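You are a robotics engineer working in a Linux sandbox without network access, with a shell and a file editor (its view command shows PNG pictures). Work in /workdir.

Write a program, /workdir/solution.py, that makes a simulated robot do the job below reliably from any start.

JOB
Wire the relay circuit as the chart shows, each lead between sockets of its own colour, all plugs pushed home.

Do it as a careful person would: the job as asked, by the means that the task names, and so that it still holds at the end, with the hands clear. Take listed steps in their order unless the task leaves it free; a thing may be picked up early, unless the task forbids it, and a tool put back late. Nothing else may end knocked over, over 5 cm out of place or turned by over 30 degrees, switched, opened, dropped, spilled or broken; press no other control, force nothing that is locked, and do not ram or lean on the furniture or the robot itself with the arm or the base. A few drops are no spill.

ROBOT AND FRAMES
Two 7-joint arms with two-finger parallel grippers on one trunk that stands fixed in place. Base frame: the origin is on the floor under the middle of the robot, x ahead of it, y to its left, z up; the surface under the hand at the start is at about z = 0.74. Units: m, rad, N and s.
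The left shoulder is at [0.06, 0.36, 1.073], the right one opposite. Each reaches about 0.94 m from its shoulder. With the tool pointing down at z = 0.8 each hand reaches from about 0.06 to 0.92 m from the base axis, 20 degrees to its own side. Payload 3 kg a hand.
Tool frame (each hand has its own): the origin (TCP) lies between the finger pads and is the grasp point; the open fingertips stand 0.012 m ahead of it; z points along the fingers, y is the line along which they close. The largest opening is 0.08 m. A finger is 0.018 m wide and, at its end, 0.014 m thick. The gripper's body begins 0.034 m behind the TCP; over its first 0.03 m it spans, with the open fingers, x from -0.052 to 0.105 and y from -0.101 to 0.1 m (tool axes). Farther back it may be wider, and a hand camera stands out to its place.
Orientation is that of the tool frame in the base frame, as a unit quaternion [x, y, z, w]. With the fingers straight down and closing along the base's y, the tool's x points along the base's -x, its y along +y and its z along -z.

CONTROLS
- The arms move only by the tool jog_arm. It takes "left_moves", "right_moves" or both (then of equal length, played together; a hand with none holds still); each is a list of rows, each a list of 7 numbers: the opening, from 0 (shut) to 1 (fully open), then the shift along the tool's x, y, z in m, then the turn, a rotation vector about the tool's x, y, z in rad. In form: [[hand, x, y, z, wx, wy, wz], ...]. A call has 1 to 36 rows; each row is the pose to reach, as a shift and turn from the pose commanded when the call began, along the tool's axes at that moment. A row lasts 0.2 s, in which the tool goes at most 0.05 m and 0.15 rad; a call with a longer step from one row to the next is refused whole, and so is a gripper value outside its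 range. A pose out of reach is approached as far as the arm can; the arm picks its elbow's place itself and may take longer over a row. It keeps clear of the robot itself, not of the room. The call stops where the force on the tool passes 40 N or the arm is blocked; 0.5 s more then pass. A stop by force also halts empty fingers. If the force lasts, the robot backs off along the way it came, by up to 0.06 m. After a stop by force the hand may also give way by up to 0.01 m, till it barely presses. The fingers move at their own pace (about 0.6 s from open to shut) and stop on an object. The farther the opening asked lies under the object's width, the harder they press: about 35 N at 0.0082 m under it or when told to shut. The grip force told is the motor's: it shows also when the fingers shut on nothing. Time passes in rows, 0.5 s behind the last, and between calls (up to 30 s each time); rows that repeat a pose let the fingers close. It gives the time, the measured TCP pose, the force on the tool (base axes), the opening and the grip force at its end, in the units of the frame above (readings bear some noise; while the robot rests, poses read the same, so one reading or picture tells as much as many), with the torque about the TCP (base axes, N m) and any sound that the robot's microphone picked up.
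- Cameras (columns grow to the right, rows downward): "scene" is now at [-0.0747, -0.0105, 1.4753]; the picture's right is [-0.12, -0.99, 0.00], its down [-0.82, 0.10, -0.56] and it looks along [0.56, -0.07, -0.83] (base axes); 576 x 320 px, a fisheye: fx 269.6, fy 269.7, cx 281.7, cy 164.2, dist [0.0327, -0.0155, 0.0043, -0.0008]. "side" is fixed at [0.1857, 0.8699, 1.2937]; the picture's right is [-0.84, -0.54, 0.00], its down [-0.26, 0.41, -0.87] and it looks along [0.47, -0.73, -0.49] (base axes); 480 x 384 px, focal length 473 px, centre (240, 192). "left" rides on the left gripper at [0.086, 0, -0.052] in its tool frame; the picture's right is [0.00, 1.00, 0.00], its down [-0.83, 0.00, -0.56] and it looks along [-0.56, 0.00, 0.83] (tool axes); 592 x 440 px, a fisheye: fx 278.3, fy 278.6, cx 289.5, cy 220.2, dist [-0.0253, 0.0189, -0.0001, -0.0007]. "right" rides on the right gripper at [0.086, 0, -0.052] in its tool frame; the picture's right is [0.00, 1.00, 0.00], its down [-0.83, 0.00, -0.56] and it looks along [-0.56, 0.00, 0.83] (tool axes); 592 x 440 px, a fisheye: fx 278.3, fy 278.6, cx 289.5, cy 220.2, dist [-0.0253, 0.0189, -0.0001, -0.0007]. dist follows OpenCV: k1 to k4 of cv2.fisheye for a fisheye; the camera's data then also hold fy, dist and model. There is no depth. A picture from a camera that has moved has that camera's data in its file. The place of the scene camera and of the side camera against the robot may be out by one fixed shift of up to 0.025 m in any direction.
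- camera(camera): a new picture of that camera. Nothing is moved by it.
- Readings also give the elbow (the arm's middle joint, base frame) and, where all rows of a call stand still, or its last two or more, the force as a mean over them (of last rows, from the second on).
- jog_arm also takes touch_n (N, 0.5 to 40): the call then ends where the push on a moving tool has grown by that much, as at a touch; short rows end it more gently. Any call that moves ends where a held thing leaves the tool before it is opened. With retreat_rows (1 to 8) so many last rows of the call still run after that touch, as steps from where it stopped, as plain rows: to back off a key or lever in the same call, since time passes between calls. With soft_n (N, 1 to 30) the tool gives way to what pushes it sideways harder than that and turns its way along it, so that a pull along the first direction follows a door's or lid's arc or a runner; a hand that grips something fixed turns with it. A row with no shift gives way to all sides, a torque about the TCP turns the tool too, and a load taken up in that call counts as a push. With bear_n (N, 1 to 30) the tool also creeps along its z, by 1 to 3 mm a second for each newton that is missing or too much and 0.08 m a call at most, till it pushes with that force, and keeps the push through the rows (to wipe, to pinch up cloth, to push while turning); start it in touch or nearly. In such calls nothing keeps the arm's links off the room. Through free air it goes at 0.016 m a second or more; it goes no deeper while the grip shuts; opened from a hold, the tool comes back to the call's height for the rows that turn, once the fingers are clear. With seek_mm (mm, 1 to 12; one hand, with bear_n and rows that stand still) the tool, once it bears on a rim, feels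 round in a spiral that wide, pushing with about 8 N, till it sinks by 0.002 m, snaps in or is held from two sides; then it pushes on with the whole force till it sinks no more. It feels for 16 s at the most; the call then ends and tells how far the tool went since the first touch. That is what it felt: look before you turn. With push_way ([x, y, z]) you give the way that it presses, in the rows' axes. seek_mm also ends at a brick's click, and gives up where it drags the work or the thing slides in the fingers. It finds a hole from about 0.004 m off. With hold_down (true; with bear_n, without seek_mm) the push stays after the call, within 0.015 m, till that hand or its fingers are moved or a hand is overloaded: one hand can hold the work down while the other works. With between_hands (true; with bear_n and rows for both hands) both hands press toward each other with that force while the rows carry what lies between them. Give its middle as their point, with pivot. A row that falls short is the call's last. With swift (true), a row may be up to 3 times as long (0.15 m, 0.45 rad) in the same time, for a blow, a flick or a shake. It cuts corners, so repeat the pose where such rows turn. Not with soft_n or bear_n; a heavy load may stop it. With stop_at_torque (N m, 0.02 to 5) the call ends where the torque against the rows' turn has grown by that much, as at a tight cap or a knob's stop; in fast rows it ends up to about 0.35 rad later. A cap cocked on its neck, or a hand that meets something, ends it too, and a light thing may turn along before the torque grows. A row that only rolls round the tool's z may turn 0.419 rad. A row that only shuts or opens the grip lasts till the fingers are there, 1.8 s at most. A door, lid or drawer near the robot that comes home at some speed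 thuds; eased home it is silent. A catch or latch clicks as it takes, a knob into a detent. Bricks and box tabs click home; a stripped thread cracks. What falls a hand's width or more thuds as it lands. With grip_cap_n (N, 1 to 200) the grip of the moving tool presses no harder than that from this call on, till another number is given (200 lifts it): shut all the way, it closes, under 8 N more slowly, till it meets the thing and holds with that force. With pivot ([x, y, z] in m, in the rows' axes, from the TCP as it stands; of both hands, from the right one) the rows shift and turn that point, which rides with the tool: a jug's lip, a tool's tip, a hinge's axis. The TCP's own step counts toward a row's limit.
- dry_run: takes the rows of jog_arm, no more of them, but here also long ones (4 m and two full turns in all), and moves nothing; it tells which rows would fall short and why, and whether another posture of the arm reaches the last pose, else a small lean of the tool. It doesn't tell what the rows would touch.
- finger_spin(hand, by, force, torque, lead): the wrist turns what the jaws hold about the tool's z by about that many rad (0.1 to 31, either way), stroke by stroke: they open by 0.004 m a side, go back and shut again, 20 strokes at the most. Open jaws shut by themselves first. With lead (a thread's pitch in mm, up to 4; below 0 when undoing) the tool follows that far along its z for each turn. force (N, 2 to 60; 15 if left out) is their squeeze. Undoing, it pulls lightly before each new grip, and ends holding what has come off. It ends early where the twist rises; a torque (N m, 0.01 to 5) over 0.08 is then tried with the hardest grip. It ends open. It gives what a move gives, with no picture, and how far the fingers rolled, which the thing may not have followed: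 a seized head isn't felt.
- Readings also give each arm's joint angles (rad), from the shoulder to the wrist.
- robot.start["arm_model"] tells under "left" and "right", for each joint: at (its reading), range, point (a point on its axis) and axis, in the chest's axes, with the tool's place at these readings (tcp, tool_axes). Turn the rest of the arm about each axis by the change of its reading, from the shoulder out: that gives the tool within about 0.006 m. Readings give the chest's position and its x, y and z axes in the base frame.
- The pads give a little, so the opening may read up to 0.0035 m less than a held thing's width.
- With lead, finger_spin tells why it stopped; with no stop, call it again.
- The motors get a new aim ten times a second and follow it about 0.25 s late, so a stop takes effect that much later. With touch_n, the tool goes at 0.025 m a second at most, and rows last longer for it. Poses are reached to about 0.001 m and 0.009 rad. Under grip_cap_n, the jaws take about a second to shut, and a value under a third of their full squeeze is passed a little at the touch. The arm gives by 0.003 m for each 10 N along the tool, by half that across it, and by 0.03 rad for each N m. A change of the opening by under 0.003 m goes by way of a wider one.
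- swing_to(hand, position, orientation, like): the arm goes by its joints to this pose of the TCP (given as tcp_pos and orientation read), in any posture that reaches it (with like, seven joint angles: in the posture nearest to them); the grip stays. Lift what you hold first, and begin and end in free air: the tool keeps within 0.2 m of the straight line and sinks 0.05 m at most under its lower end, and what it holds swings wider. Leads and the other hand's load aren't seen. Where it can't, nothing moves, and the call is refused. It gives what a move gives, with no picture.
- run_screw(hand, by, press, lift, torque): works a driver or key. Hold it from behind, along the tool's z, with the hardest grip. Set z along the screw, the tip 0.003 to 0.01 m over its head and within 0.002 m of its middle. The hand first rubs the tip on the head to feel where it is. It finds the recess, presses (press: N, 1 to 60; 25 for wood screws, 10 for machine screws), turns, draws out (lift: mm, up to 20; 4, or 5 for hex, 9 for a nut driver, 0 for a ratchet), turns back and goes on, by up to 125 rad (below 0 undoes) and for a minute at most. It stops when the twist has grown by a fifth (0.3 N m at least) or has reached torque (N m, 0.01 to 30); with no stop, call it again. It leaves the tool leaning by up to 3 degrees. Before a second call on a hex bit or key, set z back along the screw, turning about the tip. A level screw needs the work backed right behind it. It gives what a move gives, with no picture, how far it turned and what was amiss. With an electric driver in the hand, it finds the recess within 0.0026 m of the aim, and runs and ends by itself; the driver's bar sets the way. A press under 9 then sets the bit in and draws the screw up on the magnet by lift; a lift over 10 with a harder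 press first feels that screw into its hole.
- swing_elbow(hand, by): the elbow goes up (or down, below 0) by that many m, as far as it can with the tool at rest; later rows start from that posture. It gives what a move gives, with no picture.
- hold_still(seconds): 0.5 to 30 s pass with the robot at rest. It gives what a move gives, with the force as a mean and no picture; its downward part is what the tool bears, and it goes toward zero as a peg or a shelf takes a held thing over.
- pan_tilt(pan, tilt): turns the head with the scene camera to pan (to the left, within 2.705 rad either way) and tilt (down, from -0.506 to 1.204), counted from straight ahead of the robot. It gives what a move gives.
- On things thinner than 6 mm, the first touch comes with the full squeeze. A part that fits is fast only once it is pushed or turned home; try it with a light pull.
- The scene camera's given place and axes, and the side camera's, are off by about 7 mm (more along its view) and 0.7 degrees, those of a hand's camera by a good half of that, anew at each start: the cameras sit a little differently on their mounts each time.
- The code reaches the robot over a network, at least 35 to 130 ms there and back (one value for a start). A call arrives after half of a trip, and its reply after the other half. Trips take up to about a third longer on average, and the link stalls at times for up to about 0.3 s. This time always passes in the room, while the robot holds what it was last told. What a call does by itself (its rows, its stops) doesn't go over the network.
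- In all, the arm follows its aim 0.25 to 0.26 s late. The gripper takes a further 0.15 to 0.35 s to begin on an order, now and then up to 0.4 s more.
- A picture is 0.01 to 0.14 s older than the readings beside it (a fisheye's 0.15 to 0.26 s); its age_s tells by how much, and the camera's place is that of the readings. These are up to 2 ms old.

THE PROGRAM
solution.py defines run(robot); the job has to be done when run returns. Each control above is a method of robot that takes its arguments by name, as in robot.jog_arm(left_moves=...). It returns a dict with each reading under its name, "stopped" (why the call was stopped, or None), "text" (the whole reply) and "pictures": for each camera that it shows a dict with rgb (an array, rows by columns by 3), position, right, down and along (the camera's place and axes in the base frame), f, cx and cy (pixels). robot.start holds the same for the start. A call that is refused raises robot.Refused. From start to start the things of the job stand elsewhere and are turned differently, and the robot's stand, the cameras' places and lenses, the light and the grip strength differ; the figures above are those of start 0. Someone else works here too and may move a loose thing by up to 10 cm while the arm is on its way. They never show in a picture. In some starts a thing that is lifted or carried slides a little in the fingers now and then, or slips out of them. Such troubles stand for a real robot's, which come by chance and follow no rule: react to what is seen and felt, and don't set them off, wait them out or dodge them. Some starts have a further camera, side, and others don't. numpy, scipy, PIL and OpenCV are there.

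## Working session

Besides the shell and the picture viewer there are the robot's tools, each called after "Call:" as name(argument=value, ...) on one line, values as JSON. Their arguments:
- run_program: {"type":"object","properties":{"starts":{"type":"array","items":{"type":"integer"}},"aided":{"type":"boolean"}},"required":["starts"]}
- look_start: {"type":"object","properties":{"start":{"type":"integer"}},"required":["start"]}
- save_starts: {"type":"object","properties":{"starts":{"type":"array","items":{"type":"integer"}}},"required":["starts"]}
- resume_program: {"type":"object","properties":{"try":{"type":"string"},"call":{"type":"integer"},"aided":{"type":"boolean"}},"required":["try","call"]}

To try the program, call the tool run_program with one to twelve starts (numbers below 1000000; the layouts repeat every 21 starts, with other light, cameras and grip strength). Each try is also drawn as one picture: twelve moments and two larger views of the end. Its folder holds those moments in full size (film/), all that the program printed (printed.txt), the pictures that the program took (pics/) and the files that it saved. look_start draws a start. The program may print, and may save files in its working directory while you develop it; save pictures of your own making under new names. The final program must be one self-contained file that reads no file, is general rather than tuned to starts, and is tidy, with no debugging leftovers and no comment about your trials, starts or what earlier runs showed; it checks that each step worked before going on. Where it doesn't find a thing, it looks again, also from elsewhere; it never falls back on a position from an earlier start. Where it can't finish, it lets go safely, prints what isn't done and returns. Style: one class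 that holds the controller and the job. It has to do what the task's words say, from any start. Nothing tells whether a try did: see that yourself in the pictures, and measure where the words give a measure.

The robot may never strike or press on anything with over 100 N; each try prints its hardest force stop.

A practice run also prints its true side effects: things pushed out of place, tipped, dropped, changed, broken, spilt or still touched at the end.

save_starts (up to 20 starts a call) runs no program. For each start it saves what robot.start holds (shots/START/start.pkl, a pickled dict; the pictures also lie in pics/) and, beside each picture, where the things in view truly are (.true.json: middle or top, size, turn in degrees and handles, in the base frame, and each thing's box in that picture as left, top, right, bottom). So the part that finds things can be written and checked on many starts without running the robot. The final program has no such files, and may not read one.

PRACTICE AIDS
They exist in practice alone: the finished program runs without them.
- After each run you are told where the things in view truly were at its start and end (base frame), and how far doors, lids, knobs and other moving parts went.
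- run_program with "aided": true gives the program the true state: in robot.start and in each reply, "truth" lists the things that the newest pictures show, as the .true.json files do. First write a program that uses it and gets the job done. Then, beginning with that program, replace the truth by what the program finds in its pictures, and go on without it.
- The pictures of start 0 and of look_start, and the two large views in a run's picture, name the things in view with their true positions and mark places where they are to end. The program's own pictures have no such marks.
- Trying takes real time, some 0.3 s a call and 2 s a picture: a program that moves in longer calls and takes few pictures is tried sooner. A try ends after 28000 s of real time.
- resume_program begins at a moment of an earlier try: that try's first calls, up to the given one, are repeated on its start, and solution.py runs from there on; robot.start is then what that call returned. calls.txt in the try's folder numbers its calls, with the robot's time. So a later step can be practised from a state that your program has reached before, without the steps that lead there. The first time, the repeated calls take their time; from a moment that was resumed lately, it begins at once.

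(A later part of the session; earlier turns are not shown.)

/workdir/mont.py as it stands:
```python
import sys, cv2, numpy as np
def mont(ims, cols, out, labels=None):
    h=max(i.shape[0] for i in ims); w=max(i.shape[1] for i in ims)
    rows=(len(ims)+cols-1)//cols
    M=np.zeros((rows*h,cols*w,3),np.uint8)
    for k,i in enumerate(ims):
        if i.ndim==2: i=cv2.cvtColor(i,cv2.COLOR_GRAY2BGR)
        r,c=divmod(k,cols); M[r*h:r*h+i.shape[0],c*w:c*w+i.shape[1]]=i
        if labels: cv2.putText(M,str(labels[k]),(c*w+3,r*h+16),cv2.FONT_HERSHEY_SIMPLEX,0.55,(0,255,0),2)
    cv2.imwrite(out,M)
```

```bash
cd /workdir; sed -n 1,420p src/c_job.py
```

```text
    # ---- Loose plugs ----

    def plugs_in(self, views, colours=(RED, YELLOW, BLUE)):
        """The plugs lying on the bench, each as its best view shows it."""
        found = []
        for view in views:
            def allowed(points):
                local = self.from_board(points)
                return ((box_distance(local, BENCH) < 0) & (box_distance(local, CHART) > 0)
                        & (np.linalg.norm(points - view["eye"], axis=1) < 0.56))

            for colour in colours:
                found += lying_plugs(view, colour, BENCH_Z + PLUG_RADIUS, allowed)
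        plugs = []
        for plug in sorted(found, key=lambda p: 0.3 * np.linalg.norm(p.front - p.view["eye"]) - p.score):
            mark_pin(plug)
            if all(plug_distance(plug_middle(plug), other) > 0.009 for other in plugs):
                plugs.append(plug)
        return [plug._replace(bend=bend_of(plug, plugs)) for plug in plugs]

    def in_lane(self, plug):
        return box_distance(self.from_board(plug_middle(plug)), LANE) < 0

    def misses(self, plug):
        """The holds that were tried in vain on a plug lying here."""
        return [hold for other, hold in self.missed if np.linalg.norm(other.front - plug.front) < 0.012]

    def strangers(self, plugs, colour):
        """The plugs of other colours in the lane, but for those that can't be had."""
        return [plug for plug in plugs if self.in_lane(plug) and plug.colour != colour and len(self.misses(plug)) < 3]

    def survey(self, colour):
        """The plugs on the bench; if none has this colour, both hands look from more places."""
        for hand in SIDE:
            self.withdraw(hand)
        views = []
        for spots in ([(-0.19, 0.24, 14), (0.0, 0.36, 23)], [(-0.24, 0.40, 5), (-0.05, 0.24, 10), (0.10, 0.42, 30)]):
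            for x, y, pitch in spots:
                views += self.look_from({hand: aimed(self.on_bench(x, y * side), 0.38, self.yaw, np.radians(pitch))
                                         for hand, side in SIDE.items()})
            plugs = self.plugs_in(views)
            if any(plug.colour == colour for plug in plugs):
                return plugs
        raise Setback(f"no loose {COLOUR_NAMES[colour]} plug is to be seen")

    def lane_plugs(self, y, colour, count):
        """The lane's plugs of a colour, and its strangers; it looks twice for the expected count."""
        hand = "left" if self.on_bench(-0.2, y)[1] > 0 else "right"
        self.withdraw(OTHER[hand])
        views = []
        for x, aside, pitch in ((-0.14, 0.0, 24), (-0.17, 0.08, 5)):
            pose = aimed(self.on_bench(x, y + aside * SIDE[hand]), 0.36, self.yaw, np.radians(pitch))
            self.swing(hand, pose)
            views += self.look_from({hand: pose})
            plugs = self.plugs_in(views)
            own = [plug for plug in plugs if plug.colour == colour and self.in_lane(plug)]
            if len(own) == count:
                break
        return own, self.strangers(plugs, colour)

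    # ---- Picking up ----

    def clearance(self, pose, opening):
        """How far the hand at this pose stays from the board, its plugs, the chart and the wall."""
        fingers = [box_points(finger_box(side, opening), 0.012) for side in (1, -1)]
        points = self.from_board(pose[:3] + np.vstack([self.hand_points, *fingers]) @ tool_axes(pose).T)
        boxes = [MODULES, BASE_PLATE, CHART, WALL]
        boxes += [STANDING_PLUG * (2, 2, 1.6) + self.from_board(self.socket(name)) for name in self.plugged]
        return min(box_distance(points, box).min() for box in boxes)

    def grasp_at(self, hand, plug, hold, skew, tilt, roll):
        """A grasp with the fingertips on the bench; its cost says how awkward it is."""
        yaw = self.within_range(hand, np.arctan2(-plug.pin[1], -plug.pin[0]) + skew)
        pose = resting(posed(plug.front - hold.back * plug.pin, yaw, tilt, roll), hold.opening)
        view, axes, misses = plug.view, tool_axes(pose), self.misses(plug)
        trodden = cover(view, view["litter"], pose[:3] + fingertips(hold.opening) @ axes.T)
        pinched = cover(view, view["others"][plug.colour], pose[:3] + fingertips(0) @ axes.T)
        wrist_reach = np.linalg.norm(self.from_shoulder(hand, pose[:3] - 0.2 * axes[:, 2]))
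        crossing = max(0, -SIDE[hand] * self.from_board(pose[:3])[1] - 0.15)
        cost = (6 * trodden + 4 * pinched - 20 * hold.opening + 4 * crossing
                + 2 * abs(skew) + 5 * abs(roll) + 0.8 * abs(tilt - EASY_TILT) + 0.3 * abs(yaw + 0.3 * SIDE[hand])
                + wrist_reach + 6 * max(0, 0.40 - wrist_reach) + 0.5 * (hold == PIN_HOLD)
                + 0.5 * len(misses) + 0.5 * misses.count(hold) - 2 * plug.score - 0.1 * plug.bend)
        return Grasp(hand, pose, hold, plug, cost)

    def grasps(self, hand, plug, hold):
        """The ways to set the hand on a plug for a hold."""
        if hold.slanted:
            angles = [(0, -SLANT, 0)]
        elif hold == PIN_HOLD:
            angles = np.radians([(0, tilt, 0) for tilt in (-15, 0, 20)])
        else:
            angles = np.radians(list(itertools.product((0, -15, 15), (-15, 0, -30, 20), (0, 9, -9, 12, -12, 14, -14))))
        return [self.grasp_at(hand, plug, hold, *option) for option in angles]

    def choose(self, plugs, holds, hands, goal):
        """The best grasp that is clear of things and within reach, for a plug bound for goal, or None."""
        grasps = [grasp for option in itertools.product(hands, plugs, holds) for grasp in self.grasps(*option)]
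        tried = set()
        for grasp in sorted(grasps, key=lambda g: g.cost + np.linalg.norm(self.from_shoulder(g.hand, goal))):
            kind = (grasp.hand, *grasp.plug.front, *grasp.pose[3:5])
            if kind in tried or self.clearance(grasp.pose, grasp.hold.opening) < 0.0025:
                continue
            tried.add(kind)
            self.withdraw(OTHER[grasp.hand])
            hover = shifted(grasp.pose, HOVER * approach(grasp.pose))
            if self.reaches(grasp.hand, *self.transit(grasp.hand, hover), grasp.pose):
                return grasp
        return None

    def look_closely(self, grasp, holds):
        """Hovers over a grasp and plans it anew from a close view, following a plug that has moved."""
        hand = grasp.hand
        for _ in range(3):
            self.opening[hand] = 0.05
            self.go(hand, *self.transit(hand, shifted(grasp.pose, HOVER * approach(grasp.pose))), rest=2)
            view = self.look(hand)
            gap, plug = min(((np.linalg.norm(plug.front - grasp.plug.front), plug)
                             for plug in self.plugs_in([view], [grasp.plug.colour])),
                            key=lambda pair: pair[0], default=(np.inf, None))
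            if gap > 0.12:
                break
            front, pin, _ = fit_plug([view], plug.colour, plug.front, plug.pin, UP,
                                     np.array([0.004, 0.004, 0.001, 0.2, 0.05]))
            plug = plug._replace(front=front, pin=unit(pin * (1, 1, 0)), bend=grasp.plug.bend)
            grasp = self.choose([plug], holds, [hand], front)
            if grasp is None:
                break
            if gap < 0.02:
                return grasp
        raise Setback("a plug can't be gripped where it was seen")

    def pick(self, plugs, holds, goal):
        """Grips one of these lying plugs and lifts it a little. Returns the hand, or None if no hold suits."""
        grasp = self.choose(plugs, holds, SIDE, goal)
        if grasp is None:
            return None
        hand = grasp.hand
        self.missed.append((grasp.plug, None))
        grasp = self.look_closely(grasp, holds)
        self.missed[-1] = (grasp.plug, grasp.hold)
        above = shifted(grasp.pose, 0.025 * approach(grasp.pose))
        self.opening[hand] = grasp.hold.opening
        self.go(hand, above, rest=1)
        self.settle(hand, above, 0.0015)
        steep = abs(grasp.pose[4:]).sum() > 0.3  # only a corner of the pads is then level with the plug
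        if self.lower(hand, grasp.pose, 0.006 if steep else -0.0013) > 0.0045:
            self.go(hand, above)
            if not grasp.hold.slanted:
                self.shove(hand, grasp.plug)
            raise Setback("the fingers met something above the bench")
        self.grip(hand, 0)
        self.held[hand] = grasp._replace(pose=self.pose(hand))
        if not self.holds(hand):
            raise Setback("the fingers didn't close on the plug")
        self.missed.pop()
        self.go(hand, shifted(self.pose(hand), 0.06 * approach(grasp.pose)), step=0.02)
        return hand

    def shove(self, hand, plug):
        """Pushes a plug back by its pin, out from beside its neighbour."""
        flank = plug.front - np.linspace(0, PLUG_BODY, 9)[:, None] * plug.pin
        aside = min((np.cross(UP, plug.pin), np.cross(plug.pin, UP)),
                    key=lambda way: cover(plug.view, plug.view["litter"], flank + 0.016 * way))
        start, end = (self.grasp_at(hand, plug._replace(front=plug.front + 0.011 * aside), Hold(back, 0), 0, 0, 0).pose
                      for back in (-PIN - 0.016, 0.025))
        if min(self.clearance(start, 0), self.clearance(end, 0)) > 0.003:
            self.opening[hand] = 0
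            self.go(hand, shifted(start, 0.025 * UP), rest=3)
            if self.lower(hand, start, -0.002) < 0.005:
                self.move({hand: [shifted(end, 0.002 * UP)]}, step=0.005, touch_n=4)
            self.go(hand, shifted(self.pose(hand), 0.05 * UP))

    def take(self, plugs, goal):
        """Picks up one of these plugs, to move its lead toward goal. Returns the hand."""
        hand = self.pick(plugs, CARRYING_HOLDS, goal)
        if hand is None:
            self.missed += [(plug, None) for plug in plugs]
            raise Setback("no plug of the lead can be gripped")
        return hand

    def in_hand(self, hand):
        """The held plug's front face and pin in the tool frame, as it lay when it was gripped."""
        grasp = self.held[hand]
        axes = tool_axes(grasp.pose)
        return (grasp.plug.front - grasp.pose[:3]) @ axes * (1, 0, 1), unit(grasp.plug.pin @ axes * (1, 0, 1))

    # ---- Laying out ----

    def release(self, hand):
        self.held[hand] = None
        self.grip(hand, NARROW_OPENING)

    def set_down(self, hand, x, y, yaw, *path):
        """Carries the held plug along a path and lowers it onto the bench with its pin toward the robot."""
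        tilt = min(self.held[hand].pose[4], EASY_TILT)
        pose = resting(posed(self.on_bench(x, y), self.yaw + yaw, tilt), 2 * PLUG_RADIUS)
        self.go(hand, *path, shifted(pose, 0.025 * UP), step=0.03)
        self.lower(hand, pose, -0.002)

    def let_go(self, hand):
        self.release(hand)
        self.go(hand, shifted(self.pose(hand), 0.05 * UP))

    def swivel(self, hand):
        """Leans the hand back while the bench keeps its lightly held plug level, and lifts the plug."""
        here, grasp = self.pose(hand), self.held[hand]
        tilts = np.linspace(here[4], -SLANT - 0.06, 10)
        path = [resting(posed(here[:3], here[3], tilt), 2 * PLUG_RADIUS) for tilt in tilts]
        self.move({hand: [here]}, rest=2, grip_cap_n=4)
        self.move({hand: path}, step=0.002, rest=1)
        self.move({hand: [self.pose(hand)]}, rest=3, grip_cap_n=200)
        pin = -heading(here[3])
        front = np.r_[here[:2], BENCH_Z + PLUG_RADIUS] + grasp.hold.back * pin
        self.held[hand] = grasp._replace(pose=self.pose(hand), plug=grasp.plug._replace(front=front, pin=pin))
        self.go(hand, shifted(self.pose(hand), 0.06 * UP), step=0.02)

    def lay_out(self, hand, x, left_y, right_y):
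        """Lifts the held lead till it hangs and lays it down untwisted, as a U that opens toward the robot."""
        grasp, here = self.held[hand], self.pose(hand)
        tail_y, head_y = (left_y, right_y)[::grasp.plug.bend]
        x += grasp.hold.back - 0.015
        self.missed = [miss for miss in self.missed if miss[0].colour != grasp.plug.colour]

        def over(ahead, share, height):
            pose = self.aloft(hand, self.on_bench(x + ahead, tail_y + share * (head_y - tail_y), height), self.yaw)
            droop = np.sin(np.clip(grasp.pose[4] - pose[4], -0.5, 1.0))
            return shifted(pose, 0.045 * droop * UP)

        place = self.from_board(here[:3])
        top = self.aloft(hand, self.on_bench(min(place[0], -0.1), place[1], LEAD_DROP + 0.06), here[3])
        self.go(hand, shifted(here, 0.12 * UP), top, roughly=True)
        self.go(hand, over(-0.105, 0, LEAD_DROP + 0.04), gentle=True, rest=2)
        self.go(hand, over(-0.105, 0, LEAD_DROP - 0.015), step=0.02, rest=2)
        splay = 0.25 * np.sign(tail_y - head_y)
        self.set_down(hand, x, head_y, splay, over(-0.045, 0, 0.35), over(0.025, 0.85, 0.16))
        self.let_go(hand)

    def draw_out(self, hand, name):
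        """Sets the held plug down as far in front of a socket as a lead plugged in there reaches."""
        x, y = SOCKETS[name][:2]
        self.set_down(hand, -0.275, y, 0, *(self.aloft(hand, self.on_bench(x + ahead, y, height), self.yaw)
                                            for ahead, height in ((-0.12, 0.33), (-0.23, 0.20))))

    @staticmethod
    def with_partners(chosen, plugs):
        """The chosen plugs and the ones of their colour that lie right beside them."""
        return [plug for plug in plugs if any(
            plug.colour == other.colour and np.linalg.norm(plug.front - other.front) < 0.06 for other in chosen)]

    def park(self, plugs, others):
        """Moves the lead of one of these plugs toward the bench's left front corner, away from the wall."""
        places = [self.from_board(plug.front)[:2] for plug in others if not self.in_lane(plug)]
        y = max((0.28, 0.32, 0.36), key=lambda y: min(
            (np.linalg.norm(place - (-0.17, y + 0.05)) for place in places), default=0))
        if self.take(plugs, self.on_bench(-0.27, y)) == "left":
            self.lay_out("left", -0.27, y + 0.10, y)
        else:
            self.lay_out("right", -0.26, 0.14, 0.04)

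    @staticmethod
    def staging(name):
        """Where across the lane the left and the right plug of a lead for this socket are laid.

        The right one goes in first, so that the cable bends the way it will run on the board.
        """
        y = max(SOCKETS[name][1] + 0.02, -0.02)
        return y, y - 0.15

    def stage(self, name):
        """Clears the lane and lays a lead of a socket's colour out in it."""
        colour = SOCKETS[name][2]
        for _ in range(6):
            plugs = self.survey(colour)
            own = [plug for plug in plugs if plug.colour == colour]
            crowd = [plug for plug in own if self.in_lane(plug)]
            in_way = self.strangers(plugs, colour) or (crowd if len(crowd) > 2 else [])
            if not in_way:
                hand = self.take(self.with_partners(crowd, plugs) or own, self.on_bench(-0.26, SOCKETS[name][1]))
                return self.lay_out(hand, -0.26, *self.staging(name))
            self.park(self.with_partners(in_way, plugs), plugs)
        raise Setback("the bench in front of the board isn't clear")

    def take_head(self, name):
        """Picks up a plug of the lead that is laid out, ready to go into a socket. Returns the hand."""
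        plugs, strangers = self.lane_plugs(np.mean(self.staging(name)), SOCKETS[name][2], 2)
        if len(plugs) != 2 or strangers:
            raise Setback("the lead doesn't lie alone in front of the board")
        for plug in sorted(plugs, key=lambda plug: self.from_board(plug.front)[1]):
            if hand := self.pick([plug], SLANTED_HOLDS, self.socket(name)):
                return hand
        raise Setback("the lead doesn't lie as it should")

    def take_tail(self, anchor, name):
        """Picks up the free plug of the lead in anchor, ready to go into a socket. Returns the hand.

        A plug that leaves no room for the slanted hand is drawn away from the board. If it
        springs back, it is drawn away again and kept in the hand.
        """
        for attempt in range(3):
            y = (SOCKETS[anchor][1] + self.staging(anchor)[0]) / 2
            plugs, _ = self.lane_plugs(y, SOCKETS[anchor][2], 1)
            if len(plugs) != 1 or len(self.misses(plugs[0])) > 2 or self.popped:
                break
            if len(self.misses(plugs[0])) < 2 and (hand := self.pick(plugs, SLANTED_HOLDS, self.socket(name))):
                return hand
            if attempt and (hand := self.pick(plugs, MIDDLE_HOLDS, self.socket(name))):
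                self.draw_out(hand, anchor)
                self.swivel(hand)
                return hand
            if not (hand := self.pick(plugs, CARRYING_HOLDS, self.socket(anchor))):
                break
            self.draw_out(hand, anchor)
            self.let_go(hand)
        self.unplug(anchor, name)
        raise Setback("the lead's free plug couldn't be had")

    # ---- Plugging in ----

    def station(self, name):
        """The pose in front of a socket where the held plug points down and is measured."""
        return posed(self.on_bench(-0.11, SOCKETS[name][1], 0.18), self.yaw, SLANT)

    def measure_grip(self, hand, name, attempt):
        """The front face and pin of the plug held for a socket, in the tool frame, as both cameras show them."""
        helper, fits = OTHER[hand], []
        for angle in np.roll([115, 100, 127], -attempt):
            pose = aimed(self.pose(hand)[:3], 0.30, self.yaw + SIDE[hand] * np.radians(angle), np.radians(76))
            if self.reaches(helper, pose):
                views = self.look_from({helper: pose}) + [self.look(hand)]
                self.check_hold(hand)
                front, pin, fitted = self.fit_held(hand, SOCKETS[name][2], views, *self.in_hand(hand))
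                if fitted >= 14:
                    fits.append((fitted + 6 * sits_well(name, front, pin), front, pin))
                if fitted >= 22 and sits_well(name, front, pin):
                    break
        self.withdraw(helper)
        if not fits:
            raise Setback("the held plug can't be made out")
        _, front, pin = max(fits, key=lambda fit: fit[0])
        if not sits_well(name, front, pin):
            self.missed.append((self.held[hand].plug, self.held[hand].hold))
            raise Setback("the plug sits badly in the fingers")
        return front, pin

    def fit_held(self, hand, colour, views, front, pin):
        """The held plug's pose in the tool frame, and how many outline points fit in the first view."""
        position, axes = self.measured(hand)
        middle, aside = front - PLUG_BODY / 2 * pin, np.cross([0, 1, 0], pin)
        grid = np.array(list(itertools.product(np.arange(-12, 13, 2.0), np.arange(-8, 9, 2.0), np.arange(-24, 25, 6.0))))
        pins = unit(pin + np.tan(np.radians(grid[:, 2:])) * aside)
        fronts = middle + 0.001 * grid[:, :2] @ [pin, aside] + PLUG_BODY / 2 * pins
        scores = sum(plug_match(view, colour, position + fronts @ axes.T, pins @ axes.T) for view in views)
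        best = np.argmax(scores - 0.001 * np.linalg.norm(grid * (1, 1, 0.3), axis=1))
        front, pin, fitted = fit_plug(views, colour, position + axes @ fronts[best], axes @ pins[best], axes[:, 1],
                                      np.array([0.004, 0.004, 0.001, 0.15, 0.03]))
        return (front - position) @ axes * (1, 0, 1), unit(pin @ axes * (1, 0, 1)), fitted[0]

    def seated_pose(self, name, front, pin):
        """The pose in which the hand holds its plug upright and home in a socket."""
        pose = posed(self.socket(name) - PIN * UP, self.yaw, tilt_over(name, pin))
        return shifted(pose, -tool_axes(pose) @ (front + PIN * pin))

    def draping_path(self, hand, seated, anchor):
        """A way that draws a lead in anchor nearly taut behind the back row, so its slack falls there."""
        side, (x, y), goal = SIDE[hand], SOCKETS[anchor][:2], self.from_board(seated[:3])[1]

        def taut(*way):
            return np.array([x, y, BOARD_TOP + 0.025]) + SPAN * unit(np.array(way))

        for far in (0.12, 0.09, 0.06):
            places = (taut(-0.06, (goal - y) / 3, 0.3), taut(far - x, 0.03 * side, 0.28),
                      (far, (y + goal) / 2 + 0.02 * side, 0.20))
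            path = [posed(self.on_bench(*place), *seated[3:5]) for place in places]
            if self.reaches(hand, *(shifted(pose, 0.015 * heading(self.yaw)) for pose in path)):
                return path + [shifted(seated, 0.10 * UP)]
        return []

    def descend(self, hand, seated, anchor):
        """Brings the held plug over its socket. If the lead catches on the way, it backs out and tells so."""
        path = self.draping_path(hand, seated, anchor) if anchor else []
        path += [shifted(seated, height * UP) for height in (0.065, PIN + 0.02)]
        for index, pose in enumerate(path):
            self.go(hand, pose, step=0.03)
            if self.popped:
                raise Setback("the lead's other plug was pulled loose")
            if np.linalg.norm(self.readings[f"{hand}_wrist_force"]) > 7:
                self.go(hand, *path[index::-1], step=0.03)
                return False
        return True

    def sweep(self, hand, seated, furrow):
        """Clears a socket of cables by ploughing along a furrow, with the pin just above the board."""
        path = [shifted(seated, turn(self.yaw * UP) @ [x / 1000, y / 1000, PIN + 0.002]) for x, y in furrow]
        self.go(hand, shifted(path[0], 0.018 * UP), path[0], step=0.01)
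        if self.move({hand: path[1:]}, step=0.005, touch_n=4):
            self.go(hand, *(shifted(pose, 0.03 * UP) for pose in (self.pose(hand), path[-1])), step=0.01)

    def push_home(self, hand, seated):
        """Feels for the hole and pushes the plug in. Tells if it snapped home."""
        start = shifted(seated, (PIN + 0.003) * UP)
        self.go(hand, start, step=0.01)
        self.settle(hand, start, 0.0006)
        self.move({hand: [self.pose(hand)]}, rest=2, bear_n=16, seek_mm=4,
                  push_way=(-UP @ self.measured(hand)[1]).tolist())
        return self.heard("snap") and self.pose(hand)[2] - seated[2] < 0.004

    def plug_in(self, hand, name, anchor=None):
        """Turns the held plug pin down, pushes it home in a socket and lets go."""
        here, station = self.pose(hand), self.station(name)
        # Tilting over closer to the shoulder would fold the arm and swing its elbow out.
        path = [posed(np.r_[here[:2], BENCH_Z + 0.12], here[3], -SLANT / 2), posed(station[:3], self.yaw)]
        for attempt, furrow in enumerate((None, *FURROWS)):
            self.go(hand, *path, station, step=0.03)
            seated = self.seated_pose(name, *self.measure_grip(hand, name, attempt))
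            if not self.descend(hand, seated, anchor):
                path = []
                continue
            if furrow:
```

```bash
cd /workdir; sed -n 420,560p src/c_job.py; cat src/dev.py; cat var.py; cat slack.py; ls -la runs/024_start83 runs/022_start83 runs/024_start75
```

```text
            if furrow:
                self.sweep(hand, seated, furrow)
            if self.push_home(hand, seated):
                break
            self.go(hand, shifted(self.pose(hand), 0.03 * UP), step=0.005)
            self.popped = False
            path = [shifted(seated, 0.08 * UP)]
        else:
            raise Setback(f"the plug didn't go home in {name}")
        self.plugged[name] = Seat(self.pose(hand), self.readings[f"{hand}_joint angles"], self.held[hand])
        self.release(hand)
        back = -0.05 * tool_axes(seated)[:, 2]
        self.go(hand, shifted(self.pose(hand), back), step=0.025)
        self.go(hand, shifted(self.pose(hand), back + 0.11 * UP), step=0.025)

    def draw(self, name):
        """Draws a plug out of its socket. Returns the hand that holds it."""
        pose, joints, grasp = self.plugged[name]
        hand, back = grasp.hand, -0.05 * tool_axes(pose)[:, 2]
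        self.withdraw(OTHER[hand])
        self.swing(hand, shifted(pose, 2 * back + 0.11 * UP), joints)
        self.opening[hand] = PICK_OPENING
        self.go(hand, shifted(pose, back))
        self.go(hand, pose, step=0.01)
        self.settle(hand, pose, 0.001)
        self.grip(hand, 0)
        self.held[hand] = grasp
        del self.plugged[name]
        self.go(hand, shifted(self.pose(hand), (PIN + 0.01) * UP), step=0.003)
        self.go(hand, shifted(self.pose(hand), 0.06 * UP))
        return hand

    def unplug(self, anchor, other):
        """Takes a lead off the board and lays it out the other way up, so that its slack falls the other way."""
        if other in self.plugged:
            hand = self.draw(other)
            self.draw_out(hand, anchor)
            self.let_go(hand)
            self.popped = False
        self.lay_out(self.draw(anchor), -0.26, *self.staging(anchor)[::-1])

    # ---- The job ----

    def connect(self, ends):
        """Joins two sockets with a lead of their colour."""
        if not any(name in self.plugged for name in ends):
            self.stage(ends[0])
            self.popped = False
            self.plug_in(self.take_head(ends[0]), ends[0])
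        anchor, other = ends if ends[0] in self.plugged else ends[::-1]
        self.plug_in(self.take_tail(anchor, other), other, anchor)

    def inspect(self):
        """Looks at the board and forgets each plug that isn't standing in its socket.

        A plug that cables cross in every view is there if it shows more than the board behind it does.
        """
        doubtful, body = dict.fromkeys(self.plugged, 0.0), np.linspace(0.01, 0.03, 11)[:, None] * UP
        hand = "left" if self.board[1] > 0 else "right"
        self.withdraw(OTHER[hand])
        for y, yaw, pitch in ((0.0, 0, 50), (0.09, -20, 40), (-0.09, 20, 40), (0.0, -30 * SIDE[hand], 60)):
            self.swing(hand, aimed(self.on_bench(0, y, BOARD_TOP), 0.3, self.yaw + np.radians(yaw), np.radians(pitch)))
            view, = self.look_from({hand: self.pose(hand)})
            view["screens"] = []
            for name in list(doubtful):
                own, bare = (in_mask(view, mask, self.socket(name) + body).mean()
                             for mask in (view["masks"][SOCKETS[name][2]], ~view["masks"].any(0)))
                doubtful[name] += own - bare
                if own > 0.7:
                    del doubtful[name]
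            if not doubtful:
                return
        if gone := [name for name, evidence in doubtful.items() if evidence < 0]:
            self.plugged = {name: seat for name, seat in self.plugged.items() if name not in gone}
            raise Setback(f"no plug stands in {', '.join(gone)}")

    def recover(self, name):
        """Empties the hands, laying a held plug down in front of a socket, and raises them."""
        for hand in SIDE:
            if self.held[hand] and self.holds(hand):
                with suppress(*self.troubles):
                    if self.pose(hand)[2] < BENCH_Z + 0.15:
                        self.go(hand, shifted(self.pose(hand), 0.06 * UP), step=0.01)
                    self.withdraw(OTHER[hand])
                    self.draw_out(hand, name)
                    self.let_go(hand)
            if self.opening[hand] == 0:
                self.release(hand)
        self.clear_hands()

    def clear_hands(self):
        for hand in SIDE:
            with suppress(*self.troubles):
                self.withdraw(hand)

    def missing(self):
        return [ends for ends in WIRING if not all(name in self.plugged for name in ends)]

    def wire(self):
        """Makes the chart's connections one after another and ends with the hands clear."""
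        setbacks = Counter()
        while self.missing() and setbacks[self.missing()[0]] < PATIENCE:
            ends = self.missing()[0]
            try:
                self.connect(ends)
                self.inspect()
            except self.troubles as trouble:
                print(f"{ends[0]} to {ends[1]}: {trouble}")
                setbacks[ends] += 1
                self.recover(max(ends, key=lambda name: name in self.plugged))
        self.clear_hands()

    def work(self):
        """Does the job and says what is left undone."""
        for _ in range(3):
            try:
                self.find_board()
            except self.troubles as trouble:
                print(f"Finding the board: {trouble}")
            else:
                self.wire()
                break
        for ends in self.missing():
            print(f"Not done: {ends[0]} to {ends[1]}")
        if not self.missing():
            print("All six leads are plugged in.")


def run(robot):
    RelayWirer(robot).work()


import pickle, time, sys, traceback
np.set_printoptions(precision=4, suppress=True, linewidth=170)
class Spy:
    def __init__(s, robot):
        s.r=robot; s.start=robot.start; s.Refused=robot.Refused; s.shots=[]; s.tag=''; s.t0=time.time(); s.n=0; s.last=robot.start
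    def __getattr__(s, name):
        f=getattr(s.r,name)
        def call(**kw):
            t=time.time(); rep=f(**kw)
            if name!='dry_run': s.n+=1
            if name not in('dry_run','camera'): s.last=rep
            if name=='dry_run' and 'short' in rep['text']: print('   dry:',rep['text'][:150])
            if name=='camera':
                c=kw['camera']; d=dict(rep['pictures'][c]); d['cam']=c; d['tag']=sys._getframe(2).f_code.co_name+'/'+sys._getframe(4).f_code.co_name; d['truth']=rep.get('truth')
                d['rep']={k:v for k,v in s.last.items() if k not in('pictures','truth','text')}; d['n']=s.n
                w=getattr(s,'w',None)
                if w is not None: d['state']=dict(board=w.board,yaw=w.yaw,mount=dict(w.mount),plugged={k:None for k in w.plugged},held={h:(w.in_hand(h) if w.held[h] else None) for h in SIDE},opening=dict(w.opening))
                s.shots.append(d); print('   [%d] shot %d %s %s'%(s.n,len(s.shots)-1,c,d['tag']))
            elif name!='dry_run':
                hs=[h for h in SIDE if h+'_moves' in kw or kw.get('hand')==h]
                who=[f.name for f in traceback.extract_stack()[:-1] if f.name not in('move','go')][-1]
                print('   [%d] %s t=%.1f real %.0f/%.0f'%(s.n,who,rep['time'],time.time()-t,time.time()-s.t0),*['%s%d %s F%s op%.1f elb%s'%(h[0].upper(),len(kw.get(h+'_moves',[])),rep[h+'_tcp_pos'],rep.get(h+'_mean force',rep[h+'_wrist_force']),rep[h+'_opening']*1000,np.round(rep[h+'_elbow'][1],2))+' q'+str(np.round(rep[h+'_joint angles'],1)[[0,1,2,4,5]].tolist()) for h in hs],(rep['stopped'] or '')[:110],rep.get('heard',''),
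                      *[k+':'+str(v) for k,v in rep.items() if not k.startswith(('left_','right_','chest','head','stopped','left joints','right joints')) and k not in('text','time','truth','pictures','heard')])
            return rep
        return call
    def save(s): pickle.dump(s.shots,open('shots.pkl','wb'))
from rp import *
ims=[];lab=[]
for run in sys.argv[1:]:
    S=shots(run); n=0
    for i,s in enumerate(S):
        if s['tag'].startswith('var') or (s['tag'].endswith('inspect') and n==0):
            w,v,s=at(run,i); u=project(v,w.on_bench(0.01,-0.03,0.08)).round().astype(int)
            im=np.ascontiguousarray(v['rgb'][u[1]-85:u[1]+85,u[0]-125:u[0]+125,::-1])
            ims.append(cv2.rotate(im,cv2.ROTATE_180)); lab.append(run[-2:]+' '+s['tag'][-7:]); n+=1
    while len(ims)%7: ims.append(ims[0]*0); lab.append('')
mont(ims,7,'v/a.png',lab)
from rp import *
import glob
k=int(sys.argv[1]); ims=[];lab=[]
for d in sorted(sum([glob.glob(f'runs/{r}_start*') for r in sys.argv[2:]],[])):
    run=d[5:]; S=shots(run)
    idx=[i for i,s in enumerate(S) if s['tag'].endswith('inspect') and len(s['state']['plugged'])==2*k]
    if not idx: continue
    w,v,s=at(run,idx[0]); p=w.on_bench(0.01,0,0.08)
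    u=project(v,p).round().astype(int)
    im=np.ascontiguousarray(v['rgb'][u[1]-85:u[1]+85,u[0]-160:u[0]+160,::-1])
    ims.append(cv2.rotate(cv2.resize(im,None,fx=1.4,fy=1.4,interpolation=cv2.INTER_CUBIC),cv2.ROTATE_180)); lab.append(run)
mont(ims,4,'v/a.png',lab)
runs/022_start83:
total 1528
drwxr-xr-x   2 agent agent    4096 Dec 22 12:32 .
drwxr-xr-x 112 agent agent    4096 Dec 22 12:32 ..
-rw-r--r--   1 agent agent   22706 Jan  1  1970 calls.txt
-rw-r--r--   1 agent agent 1320154 Jan  1  1970 film.png
-rw-r--r--   1 agent agent  131947 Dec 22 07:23 log.txt
-rw-r--r--   1 agent agent     816 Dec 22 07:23 printed.txt
-rw-r--r--   1 agent agent   65939 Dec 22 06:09 solution.py

runs/024_start75:
total 1444
drwxr-xr-x   2 agent agent    4096 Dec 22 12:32 .
drwxr-xr-x 112 agent agent    4096 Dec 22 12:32 ..
-rw-r--r--   1 agent agent   10231 Jan  1  1970 calls.txt
-rw-r--r--   1 agent agent 1325266 Jan  1  1970 film.png
-rw-r--r--   1 agent agent   56024 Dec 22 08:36 log.txt
-rw-r--r--   1 agent agent     315 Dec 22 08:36 printed.txt
-rw-r--r--   1 agent agent   66195 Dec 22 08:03 solution.py

runs/024_start83:
total 1436
drwxr-xr-x   2 agent agent    4096 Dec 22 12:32 .
drwxr-xr-x 112 agent agent    4096 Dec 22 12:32 ..
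-rw-r--r--   1 agent agent    8555 Jan  1  1970 calls.txt
-rw-r--r--   1 agent agent 1320278 Jan  1  1970 film.png
-rw-r--r--   1 agent agent   49426 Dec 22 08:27 log.txt
-rw-r--r--   1 agent agent     223 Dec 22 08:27 printed.txt
-rw-r--r--   1 agent agent   66195 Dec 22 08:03 solution.py
```

```bash
cd /workdir; find runs -name shots.pkl | head -50; du -sh runs; cat e13.py; cat lg.sh sb.sh sv.py; df -h . | tail -1
```

```text
runs/008_start16/shots.pkl
runs/009_start13/shots.pkl
runs/010_start7/shots.pkl
runs/023_start46/shots.pkl
runs/012_start2/shots.pkl
runs/023_start59/shots.pkl
runs/023_start75/shots.pkl
runs/009_start9/shots.pkl
runs/003_start0/shots.pkl
runs/006_start0/shots.pkl
runs/009_start0/shots.pkl
runs/007_start0/shots.pkl
runs/004_start0/shots.pkl
runs/005_start0/shots.pkl
runs/008_start14/shots.pkl
runs/008_start9/shots.pkl
389M	runs
def run(robot):
    import builtins
    log=open('log.txt','w'); real=builtins.print
    def both(*a,**k):
        real(*a,**k,file=log); log.flush()
        if a and not str(a[0]).startswith(('   ','FIT','DEPTH','CONN','DRAPE','BEND','VAR','All')): real(*[str(x)[:700] for x in a])
    globals()['print']=both
    class W(RelayWirer):
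        def push_home(s,hand,seated):
            r=RelayWirer.push_home(s,hand,seated); print('DEPTH',(s.pose(hand)-seated)[:3],s.readings.get('heard')); return r
        def lay_out(s,hand,*a):
            print('BEND',s.held[hand].plug.bend); return RelayWirer.lay_out(s,hand,*a)
    robot=Spy(robot); w=W(robot); robot.w=w
    globals().update(WIRING=WIRING[:1],PATIENCE=5)
    try:
        w.work(); robot.shots[-1]['tag']='var0'
        for v in (1,2):
            print('VAR',v)
            try: w.unplug(*WIRING[0])
            except w.troubles as t: print('undo',t); w.recover(WIRING[0][0])
            w.wire(); robot.shots[-1]['tag']='var%d'%v
    except Exception:
        print(traceback.format_exc()[-300:])
    print('real %.0f'%(time.time()-robot.t0))
    robot.save()
# lg.sh dir [grep pattern]
sed 's/stopped in row/SR/; s/; the commanded pose[^ ]* .* t / /; s/the commanded pose.*//; s/the force on the tool changed by as much as was asked/touch/; s/(the readings are.*//; s/ stops so far.*//; s/hardest press of base, trunk or arm so far/HP/; s/ real [0-9]*\/[0-9]*//; s/ (\(left\|right\) hand)//' $1/log.txt | cut -c1-${3:-200} | grep -E "${2:-.}"
# sb.sh dir before : context before each setback
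sh lg.sh $1 . ${3:-175} | grep -v "shot " | grep -B${2:-6} -E "^[A-Z][A-Z]+ .* to .*:|Traceback" | sed 's/^   //'
import sys,pickle,re
from mont import *
# sv.py cols scale dir:selector ...   selector = python list of indices or regex on tag
cols=int(sys.argv[1]); sc=float(sys.argv[2]); ims=[];lab=[]
for a in sys.argv[3:]:
    d,sel=a.split(':'); S=pickle.load(open('runs/'+d+'/shots.pkl','rb'))
    idx=eval(sel) if sel[0] in '[r' and not sel.startswith('re') else [i for i,s in enumerate(S) if re.search(sel,s['tag'])]
    for i in idx:
        s=S[i]; im=np.ascontiguousarray(s['rgb'][:,:,::-1])
        if s['cam'] in('left','right'): im=cv2.rotate(im,cv2.ROTATE_180)
        ims.append(cv2.resize(im,None,fx=sc,fy=sc,interpolation=cv2.INTER_AREA if sc<1 else cv2.INTER_CUBIC)); lab.append(f"s{d.split('start')[1]} {i} {s['cam'][0]} {s['tag'][:18]}")
mont(ims,cols,'v/a.png',lab)
/dev/vda        252G  1.9G   80G   3% /
```

```bash
cd /workdir; cat dp.py; python3 dp.py 013 016 017 020 022; for d in runs/020_* runs/022_* runs/024_*; do echo "== $d"; grep -v "^All\|^plugged\|^real" $d/printed.txt | cut -c1-150; done
```

```text
import re,sys,glob,numpy as np,collections
order=["R11","24b","24a","SIN","A1","SOUT","Y+","R14","Y-","0Vb","A2","0Va"]
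for run in sys.argv[1:]:
    for f in sorted(glob.glob(f'runs/{run}_start*/log.txt')):
        k=0; out=collections.defaultdict(list)
        for l in open(f):
            m=re.match(r'CONNECTED (\d+)',l)
            if m: k=int(m[1])
            if "free plug couldn't be had" in l: k-=k%2
            m=re.match(r'DEPTH \[([^\]]*)\] (\S+)',l)
            if m:
                z=float(m[1].split()[2])*1000
                if m[2]=='snap': k+=1
                else: out[order[min(k,11)]].append('%.1f'%z)
        if out: print(f.split('/')[1],'; '.join(n+': '+' '.join(v) for n,v in out.items()))
013_start1 A2: 2.6 3.3
013_start14 Y+: 3.7
013_start5 Y-: 3.7; 0Va: 5.5
016_start30 A1: 8.4
016_start33 A2: 3.2 3.2 2.5 1.8
016_start34 R14: 1.8 2.2
016_start36 0Va: 7.2 12.5
016_start37 Y-: 2.3
016_start38 SIN: 6.0; 0Va: 4.0
016_start39 A1: 1.6 1.8 1.6 2.7 1.7 3.3 2.9 3.5 2.9 2.7 2.7 2.7 2.1 2.4 2.0 1.4 2.3 1.7
017_start42 0Va: 16.9
017_start48 24b: 3.7
017_start53 Y+: 3.3
017_start54 0Va: 2.2
017_start56 A2: 1.3
017_start60 Y-: 2.0
020_start44 0Vb: 2.1
020_start46 A1: 2.5 2.3
020_start47 A1: 2.0
020_start51 0Va: 4.3
020_start59 A1: 3.8; R14: 5.3 4.1
020_start61 SOUT: 4.6
022_start70 0Va: 15.7
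022_start75 A1: 3.4; Y-: 2.4
022_start79 24a: 3.5; A2: 1.9
022_start83 A1: 1.9; R14: 2.5 2.5 2.4 3.1 4.3 1.8 1.5 2.4 2.2 2.0 1.8 1.6 2.0 1.6 1.2 0.7 2.1 2.1 2.0 3.8 1.6 1.6
== runs/020_start43
== runs/020_start44
VALVE Y- to SUPPLY 0V b: the plug sits badly in the fingers
VALVE Y- to SUPPLY 0V b: the plug sits badly in the fingers
VALVE Y- to SUPPLY 0V b: the plug sits badly in the fingers
VALVE Y- to SUPPLY 0V b: the plug sits badly in the fingers
VALVE Y- to SUPPLY 0V b: the plug sits badly in the fingers
VALVE Y- to SUPPLY 0V b: the plug sits badly in the fingers
VALVE Y- to SUPPLY 0V b: the plug sits badly in the fingers
RELAY A2 to SUPPLY 0V a: a plug can't be gripped where it was seen
== runs/020_start46
== runs/020_start47
RELAY 11 to SUPPLY 24V b: the plug sits badly in the fingers
== runs/020_start49
RELAY 11 to SUPPLY 24V b: the lead doesn't lie alone in front of the board
RELAY 11 to SUPPLY 24V b: a plug slipped out of the left hand
== runs/020_start50
== runs/020_start51
== runs/020_start52
SUPPLY 24V a to SENSOR IN: the plug sits badly in the fingers
VALVE Y- to SUPPLY 0V b: the plug sits badly in the fingers
== runs/020_start55
== runs/020_start57
SUPPLY 24V a to SENSOR IN: a plug slipped out of the left hand
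RELAY A1 to SENSOR OUT: the plug sits badly in the fingers
RELAY A2 to SUPPLY 0V a: the plug sits badly in the fingers
== runs/020_start59
RELAY A1 to SENSOR OUT: a plug slipped out of the right hand
VALVE Y+ to RELAY 14: the plug sits badly in the fingers
== runs/020_start61
RELAY 11 to SUPPLY 24V b: the plug sits badly in the fingers
VALVE Y+ to RELAY 14: the fingers met something above the bench
VALVE Y- to SUPPLY 0V b: a plug slipped out of the right hand
== runs/022_start63
== runs/022_start65
== runs/022_start66
== runs/022_start68
== runs/022_start70
RELAY 11 to SUPPLY 24V b: the lead doesn't lie alone in front of the board
RELAY 11 to SUPPLY 24V b: the plug sits badly in the fingers
== runs/022_start74
VALVE Y+ to RELAY 14: a plug can't be gripped where it was seen
VALVE Y+ to RELAY 14: the fingers met something above the bench
== runs/022_start75
SUPPLY 24V a to SENSOR IN: the fingers met something above the bench
RELAY A2 to SUPPLY 0V a: the left hand didn't get through: out of reach
== runs/022_start77
== runs/022_start79
== runs/022_start81
RELAY 11 to SUPPLY 24V b: a plug slipped out of the left hand
SUPPLY 24V a to SENSOR IN: the plug sits badly in the fingers
VALVE Y+ to RELAY 14: the fingers met something above the bench
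VALVE Y+ to RELAY 14: the fingers met something above the bench
== runs/022_start82
RELAY 11 to SUPPLY 24V b: the plug sits badly in the fingers
RELAY 11 to SUPPLY 24V b: a plug slipped out of the right hand
RELAY 11 to SUPPLY 24V b: the fingers met something above the bench
RELAY 11 to SUPPLY 24V b: the fingers met something above the bench
== runs/022_start83
RELAY 11 to SUPPLY 24V b: a plug slipped out of the right hand
SUPPLY 24V a to SENSOR IN: a plug slipped out of the right hand
VALVE Y+ to RELAY 14: the plug didn't go home in RELAY 14
VALVE Y+ to RELAY 14: the plug sits badly in the fingers
VALVE Y+ to RELAY 14: the right hand didn't get through: out of reach
VALVE Y+ to RELAY 14: the lead's free plug couldn't be had
VALVE Y+ to RELAY 14: the plug didn't go home in RELAY 14
VALVE Y+ to RELAY 14: the plug didn't go home in RELAY 14
VALVE Y+ to RELAY 14: the plug didn't go home in RELAY 14
VALVE Y+ to RELAY 14: the right hand didn't get through: stopped in row 3 (right hand): the arm was blocked; the commanded pose is now the measured on
Not done: VALVE Y+ to RELAY 14
Not done: VALVE Y- to SUPPLY 0V b
Not done: RELAY A2 to SUPPLY 0V a
== runs/024_start45
RELAY 11 to SUPPLY 24V b: the lead doesn't lie alone in front of the board
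== runs/024_start46
== runs/024_start59
== runs/024_start61
RELAY 11 to SUPPLY 24V b: a plug slipped out of the right hand
RELAY 11 to SUPPLY 24V b: a plug slipped out of the left hand
RELAY 11 to SUPPLY 24V b: the plug sits badly in the fingers
== runs/024_start63
RELAY 11 to SUPPLY 24V b: the lead's free plug couldn't be had
== runs/024_start65
RELAY 11 to SUPPLY 24V b: the plug sits badly in the fingers
RELAY 11 to SUPPLY 24V b: a plug can't be gripped where it was seen
RELAY 11 to SUPPLY 24V b: a plug can't be gripped where it was seen
== runs/024_start75
RELAY 11 to SUPPLY 24V b: the plug sits badly in the fingers
RELAY 11 to SUPPLY 24V b: the plug sits badly in the fingers
RELAY 11 to SUPPLY 24V b: the plug sits badly in the fingers
RELAY 11 to SUPPLY 24V b: the plug sits badly in the fingers
RELAY 11 to SUPPLY 24V b: the plug sits badly in the fingers
== runs/024_start83
RELAY 11 to SUPPLY 24V b: a plug slipped out of the right hand
RELAY 11 to SUPPLY 24V b: the lead doesn't lie alone in front of the board
RELAY 11 to SUPPLY 24V b: the lead doesn't lie alone in front of the board
```

```bash
cd /workdir; sh lg.sh runs/022_start83 . 170 | grep -v "shot " | grep -n "elb-0.[45]" | head -20; echo; sh lg.sh runs/024_start75 "FIT|BEND|VAR|sits|swivel|draw_out|set_down" 150 | head -60
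```

```text
434:   [492] set_down t=932.5 R20 [0.3727, -0.1697, 0.7802] F[1.0, 1.1, -0.3] op12.2 elb-0.45 q[2.6, -0.8, -2.2, -0.4, 1.1]  
435:   [493] lower t=934.3 R7 [0.3714, -0.1709, 0.7598] F[-0.4, -0.4, -0.3] op12.2 elb-0.45 q[2.6, -0.8, -2.3, -0.4, 1.1] SR 6: touch; 
436:   [494] grip t=935.5 R1 [0.3713, -0.1708, 0.761] F[-0.31, 0.01, -0.11] op21.4 elb-0.45 q[2.6, -0.8, -2.3, -0.4, 1.1]  
437:   [495] let_go t=936.4 R2 [0.3716, -0.1709, 0.8095] F[0.9, 0.4, -0.3] op21.4 elb-0.46 q[2.5, -0.7, -2.1, -0.3, 1.2]  
438:   [496] swing t=938.0 R5 [0.3731, -0.1698, 1.0004] F[0.1, 0.7, -0.5] op21.4 elb-0.44 q[2.0, -0.4, -1.5, -0.0, 1.6]  
849:   [927] descend t=1930.3 R6 [0.774, -0.2014, 1.1258] F[-2.0, 1.0, -2.4] op12.2 elb-0.42 q[2.4, -0.5, -2.1, -1.2, 0.5]  
850:   [928] descend t=1932.3 R7 [0.7656, -0.1542, 0.9395] F[0.1, 0.2, 0.1] op12.2 elb-0.45 q[2.6, -0.9, -2.1, -1.9, 0.6]  
851:   [929] descend t=1934.1 R6 [0.615, -0.1, 0.9247] F[0.9, 0.0, -0.3] op12.2 elb-0.45 q[2.4, -0.7, -1.9, -2.0, 0.8]  
852:   [930] descend t=1935.0 R2 [0.6121, -0.0984, 0.8876] F[-0.1, 0.8, -0.7] op12.2 elb-0.47 q[2.4, -0.9, -1.9, -2.1, 0.9]  
853:   [931] descend t=1935.9 R1 [0.6132, -0.0977, 0.8607] F[0.0, 0.3, -0.3] op12.2 elb-0.49 q[2.4, -1.0, -1.9, -2.2, 1.0]  
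854:   [932] push_home t=1936.9 R2 [0.6118, -0.0982, 0.8423] F[-0.5, -0.3, -0.3] op12.2 elb-0.5 q[2.4, -1.1, -1.9, -2.3, 1.1]  
855:   [933] settle t=1937.6 R1 [0.613, -0.0994, 0.8417] F[0.2, 0.7, 0.1] op12.2 elb-0.5 q[2.4, -1.1, -1.9, -2.3, 1.1]  
856:   [934] settle t=1938.4 R1 [0.6118, -0.0981, 0.8418] F[-0.8, 0.2, -0.8] op12.2 elb-0.5 q[2.4, -1.1, -1.9, -2.3, 1.1]  
857:   [935] settle t=1939.2 R1 [0.6129, -0.0985, 0.8419] F[0.2, 0.2, 0.0] op12.2 elb-0.5 q[2.4, -1.1, -1.9, -2.3, 1.1]  
858:   [936] push_home t=1943.0 R3 [0.6134, -0.0976, 0.827] F[0.31, -0.36, 6.5] op12.2 elb-0.5 q[2.4, -1.1, -1.9, -2.4, 1.1] SR 3: it sank and bears again, or is held from tw
860:   [937] plug_in t=1945.0 R7 [0.6134, -0.0972, 0.8571] F[0.2, 0.1, 0.3] op12.2 elb-0.51 q[2.4, -1.2, -1.9, -2.3, 1.1]  
861:   [938] plug_in t=1946.7 R5 [0.5367, -0.0989, 0.9171] F[-0.1, -0.6, 0.0] op12.2 elb-0.53 q[2.2, -1.1, -1.6, -2.1, 1.2]  
865:   [943] descend t=1957.7 R8 [0.6086, -0.1475, 1.1391] F[-0.7, -0.3, -1.1] op12.2 elb-0.57 q[2.0, -1.1, -1.2, -1.8, 1.2]  
866:   [944] descend t=1959.4 R6 [0.7712, -0.2021, 1.1263] F[-1.0, 1.7, -2.7] op12.1 elb-0.54 q[2.2, -1.1, -1.5, -1.9, 1.1]  
867:   [945] descend t=1961.4 R7 [0.7669, -0.1557, 0.941] F[-0.6, -0.1, 0.0] op12.2 elb-0.52 q[2.4, -1.3, -1.8, -2.2, 1.0]  

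BEND 1
   [37] set_down t=65.7 R16 [0.3851, -0.0978, 0.7799] F[-0.2, 0.0, 0.3] op11.6 elb-0.32 q[-0.0, 0.4, 0.6, -0.3, 0.6]  
VAR 1
   [103] set_down t=191.3 L20 [0.3729, 0.0, 0.7768] F[0.9, 0.6, -0.6] op11.7 elb0.12 q[1.2, 0.8, -0.6, 0.8, 1.4]  
BEND 1
   [118] set_down t=223.6 R18 [0.3909, 0.0495, 0.7806] F[0.3, -0.5, 0.0] op11.5 elb-0.14 q[1.1, 0.8, -0.4, 0.9, 1.4]  
BEND -1
   [141] set_down t=272.7 R17 [0.387, 0.0509, 0.7777] F[-0.7, 0.5, 1.1] op12.1 elb-0.25 q[0.3, 0.6, 0.5, -0.2, 0.6]  
VAR 2
   [210] set_down t=414.8 L20 [0.3708, 0.002, 0.7793] F[0.2, -0.9, -0.2] op12.0 elb0.13 q[1.2, 0.7, -0.5, 0.8, 1.4]  
BEND -1
   [225] set_down t=445.4 L18 [0.3929, -0.1003, 0.7803] F[-0.6, 0.5, -0.9] op11.7 elb0.16 q[0.8, 0.8, -0.1, 0.7, 1.2]  
BEND 1
   [249] set_down t=491.9 L16 [0.3877, -0.1007, 0.7799] F[0.6, -0.3, -0.7] op11.8 elb0.22 q[0.4, 0.7, 0.5, -0.1, 0.6]  
RELAY 11 to SUPPLY 24V b: the plug sits badly in the fingers
   [275] set_down t=539.9 R19 [0.3696, 0.0007, 0.7796] F[0.5, -0.9, 0.3] op12.0 elb-0.15 q[1.1, 0.7, -0.4, 0.7, 1.3]  
BEND 1
   [298] set_down t=582.0 L16 [0.3893, -0.0994, 0.7781] F[-0.4, -0.5, -0.4] op11.6 elb0.22 q[0.5, 0.6, 0.4, -0.0, 0.6]  
   [338] set_down t=661.7 L24 [0.3711, 0.0016, 0.7803] F[-0.2, 0.1, 0.9] op11.6 elb0.24 q[0.5, 0.5, 0.3, 0.1, 0.6]  
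   [352] set_down t=685.3 L21 [0.3702, 0.0002, 0.7784] F[-0.4, -0.4, 1.4] op12.0 elb0.24 q[0.4, 0.5, 0.3, 0.1, 0.6]  
   [354] swivel t=688.4 L3 [0.3702, -0.0002, 0.7559] F[0.19, 0.12, -0.12] op12.4 elb0.23 q[0.5, 0.5, 0.3, 0.0, 0.5]  
   [355] swivel t=691.4 L12 [0.3704, 0.0004, 0.7548] F[0.0, 0.3, 1.0] op12.5 elb0.25 q[0.3, 0.8, 0.4, 0.2, 1.2]  
   [356] swivel t=692.8 L4 [0.3705, 0.0003, 0.7549] F[-0.03, -0.31, 0.58] op11.7 elb0.25 q[0.3, 0.8, 0.4, 0.2, 1.2]  
   [357] swivel t=694.0 L3 [0.3705, 0.0005, 0.8154] F[-0.5, 0.0, -0.3] op11.7 elb0.27 q[0.2, 0.7, 0.5, 0.3, 1.3]  
RELAY 11 to SUPPLY 24V b: the plug sits badly in the fingers
   [369] set_down t=717.9 L19 [0.3675, 0.0032, 0.7786] F[-1.0, 0.3, -0.2] op11.9 elb0.12 q[1.2, 0.8, -0.6, 0.9, 1.5]  
RELAY 11 to SUPPLY 24V b: the plug sits badly in the fingers
   [395] set_down t=766.0 L19 [0.3712, 0.004, 0.7808] F[0.6, -0.9, 1.1] op11.6 elb0.12 q[1.2, 0.8, -0.6, 0.8, 1.4]  
RELAY 11 to SUPPLY 24V b: the plug sits badly in the fingers
   [422] set_down t=814.2 L19 [0.368, 0.0049, 0.7807] F[0.5, -0.4, -0.2] op11.9 elb0.13 q[1.2, 0.7, -0.6, 0.8, 1.4]  
   [438] set_down t=844.5 L22 [0.3691, -0.0014, 0.7821] F[0.2, -0.6, -0.3] op11.5 elb0.23 q[0.6, 0.4, 0.2, 0.2, 0.6]  
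RELAY 11 to SUPPLY 24V b: the plug sits badly in the fingers
   [464] set_down t=888.0 L19 [0.3701, 0.0026, 0.7798] F[1.0, 0.3, -0.6] op11.5 elb0.12 q[1.2, 0.8, -0.6, 0.8, 1.4]  
```

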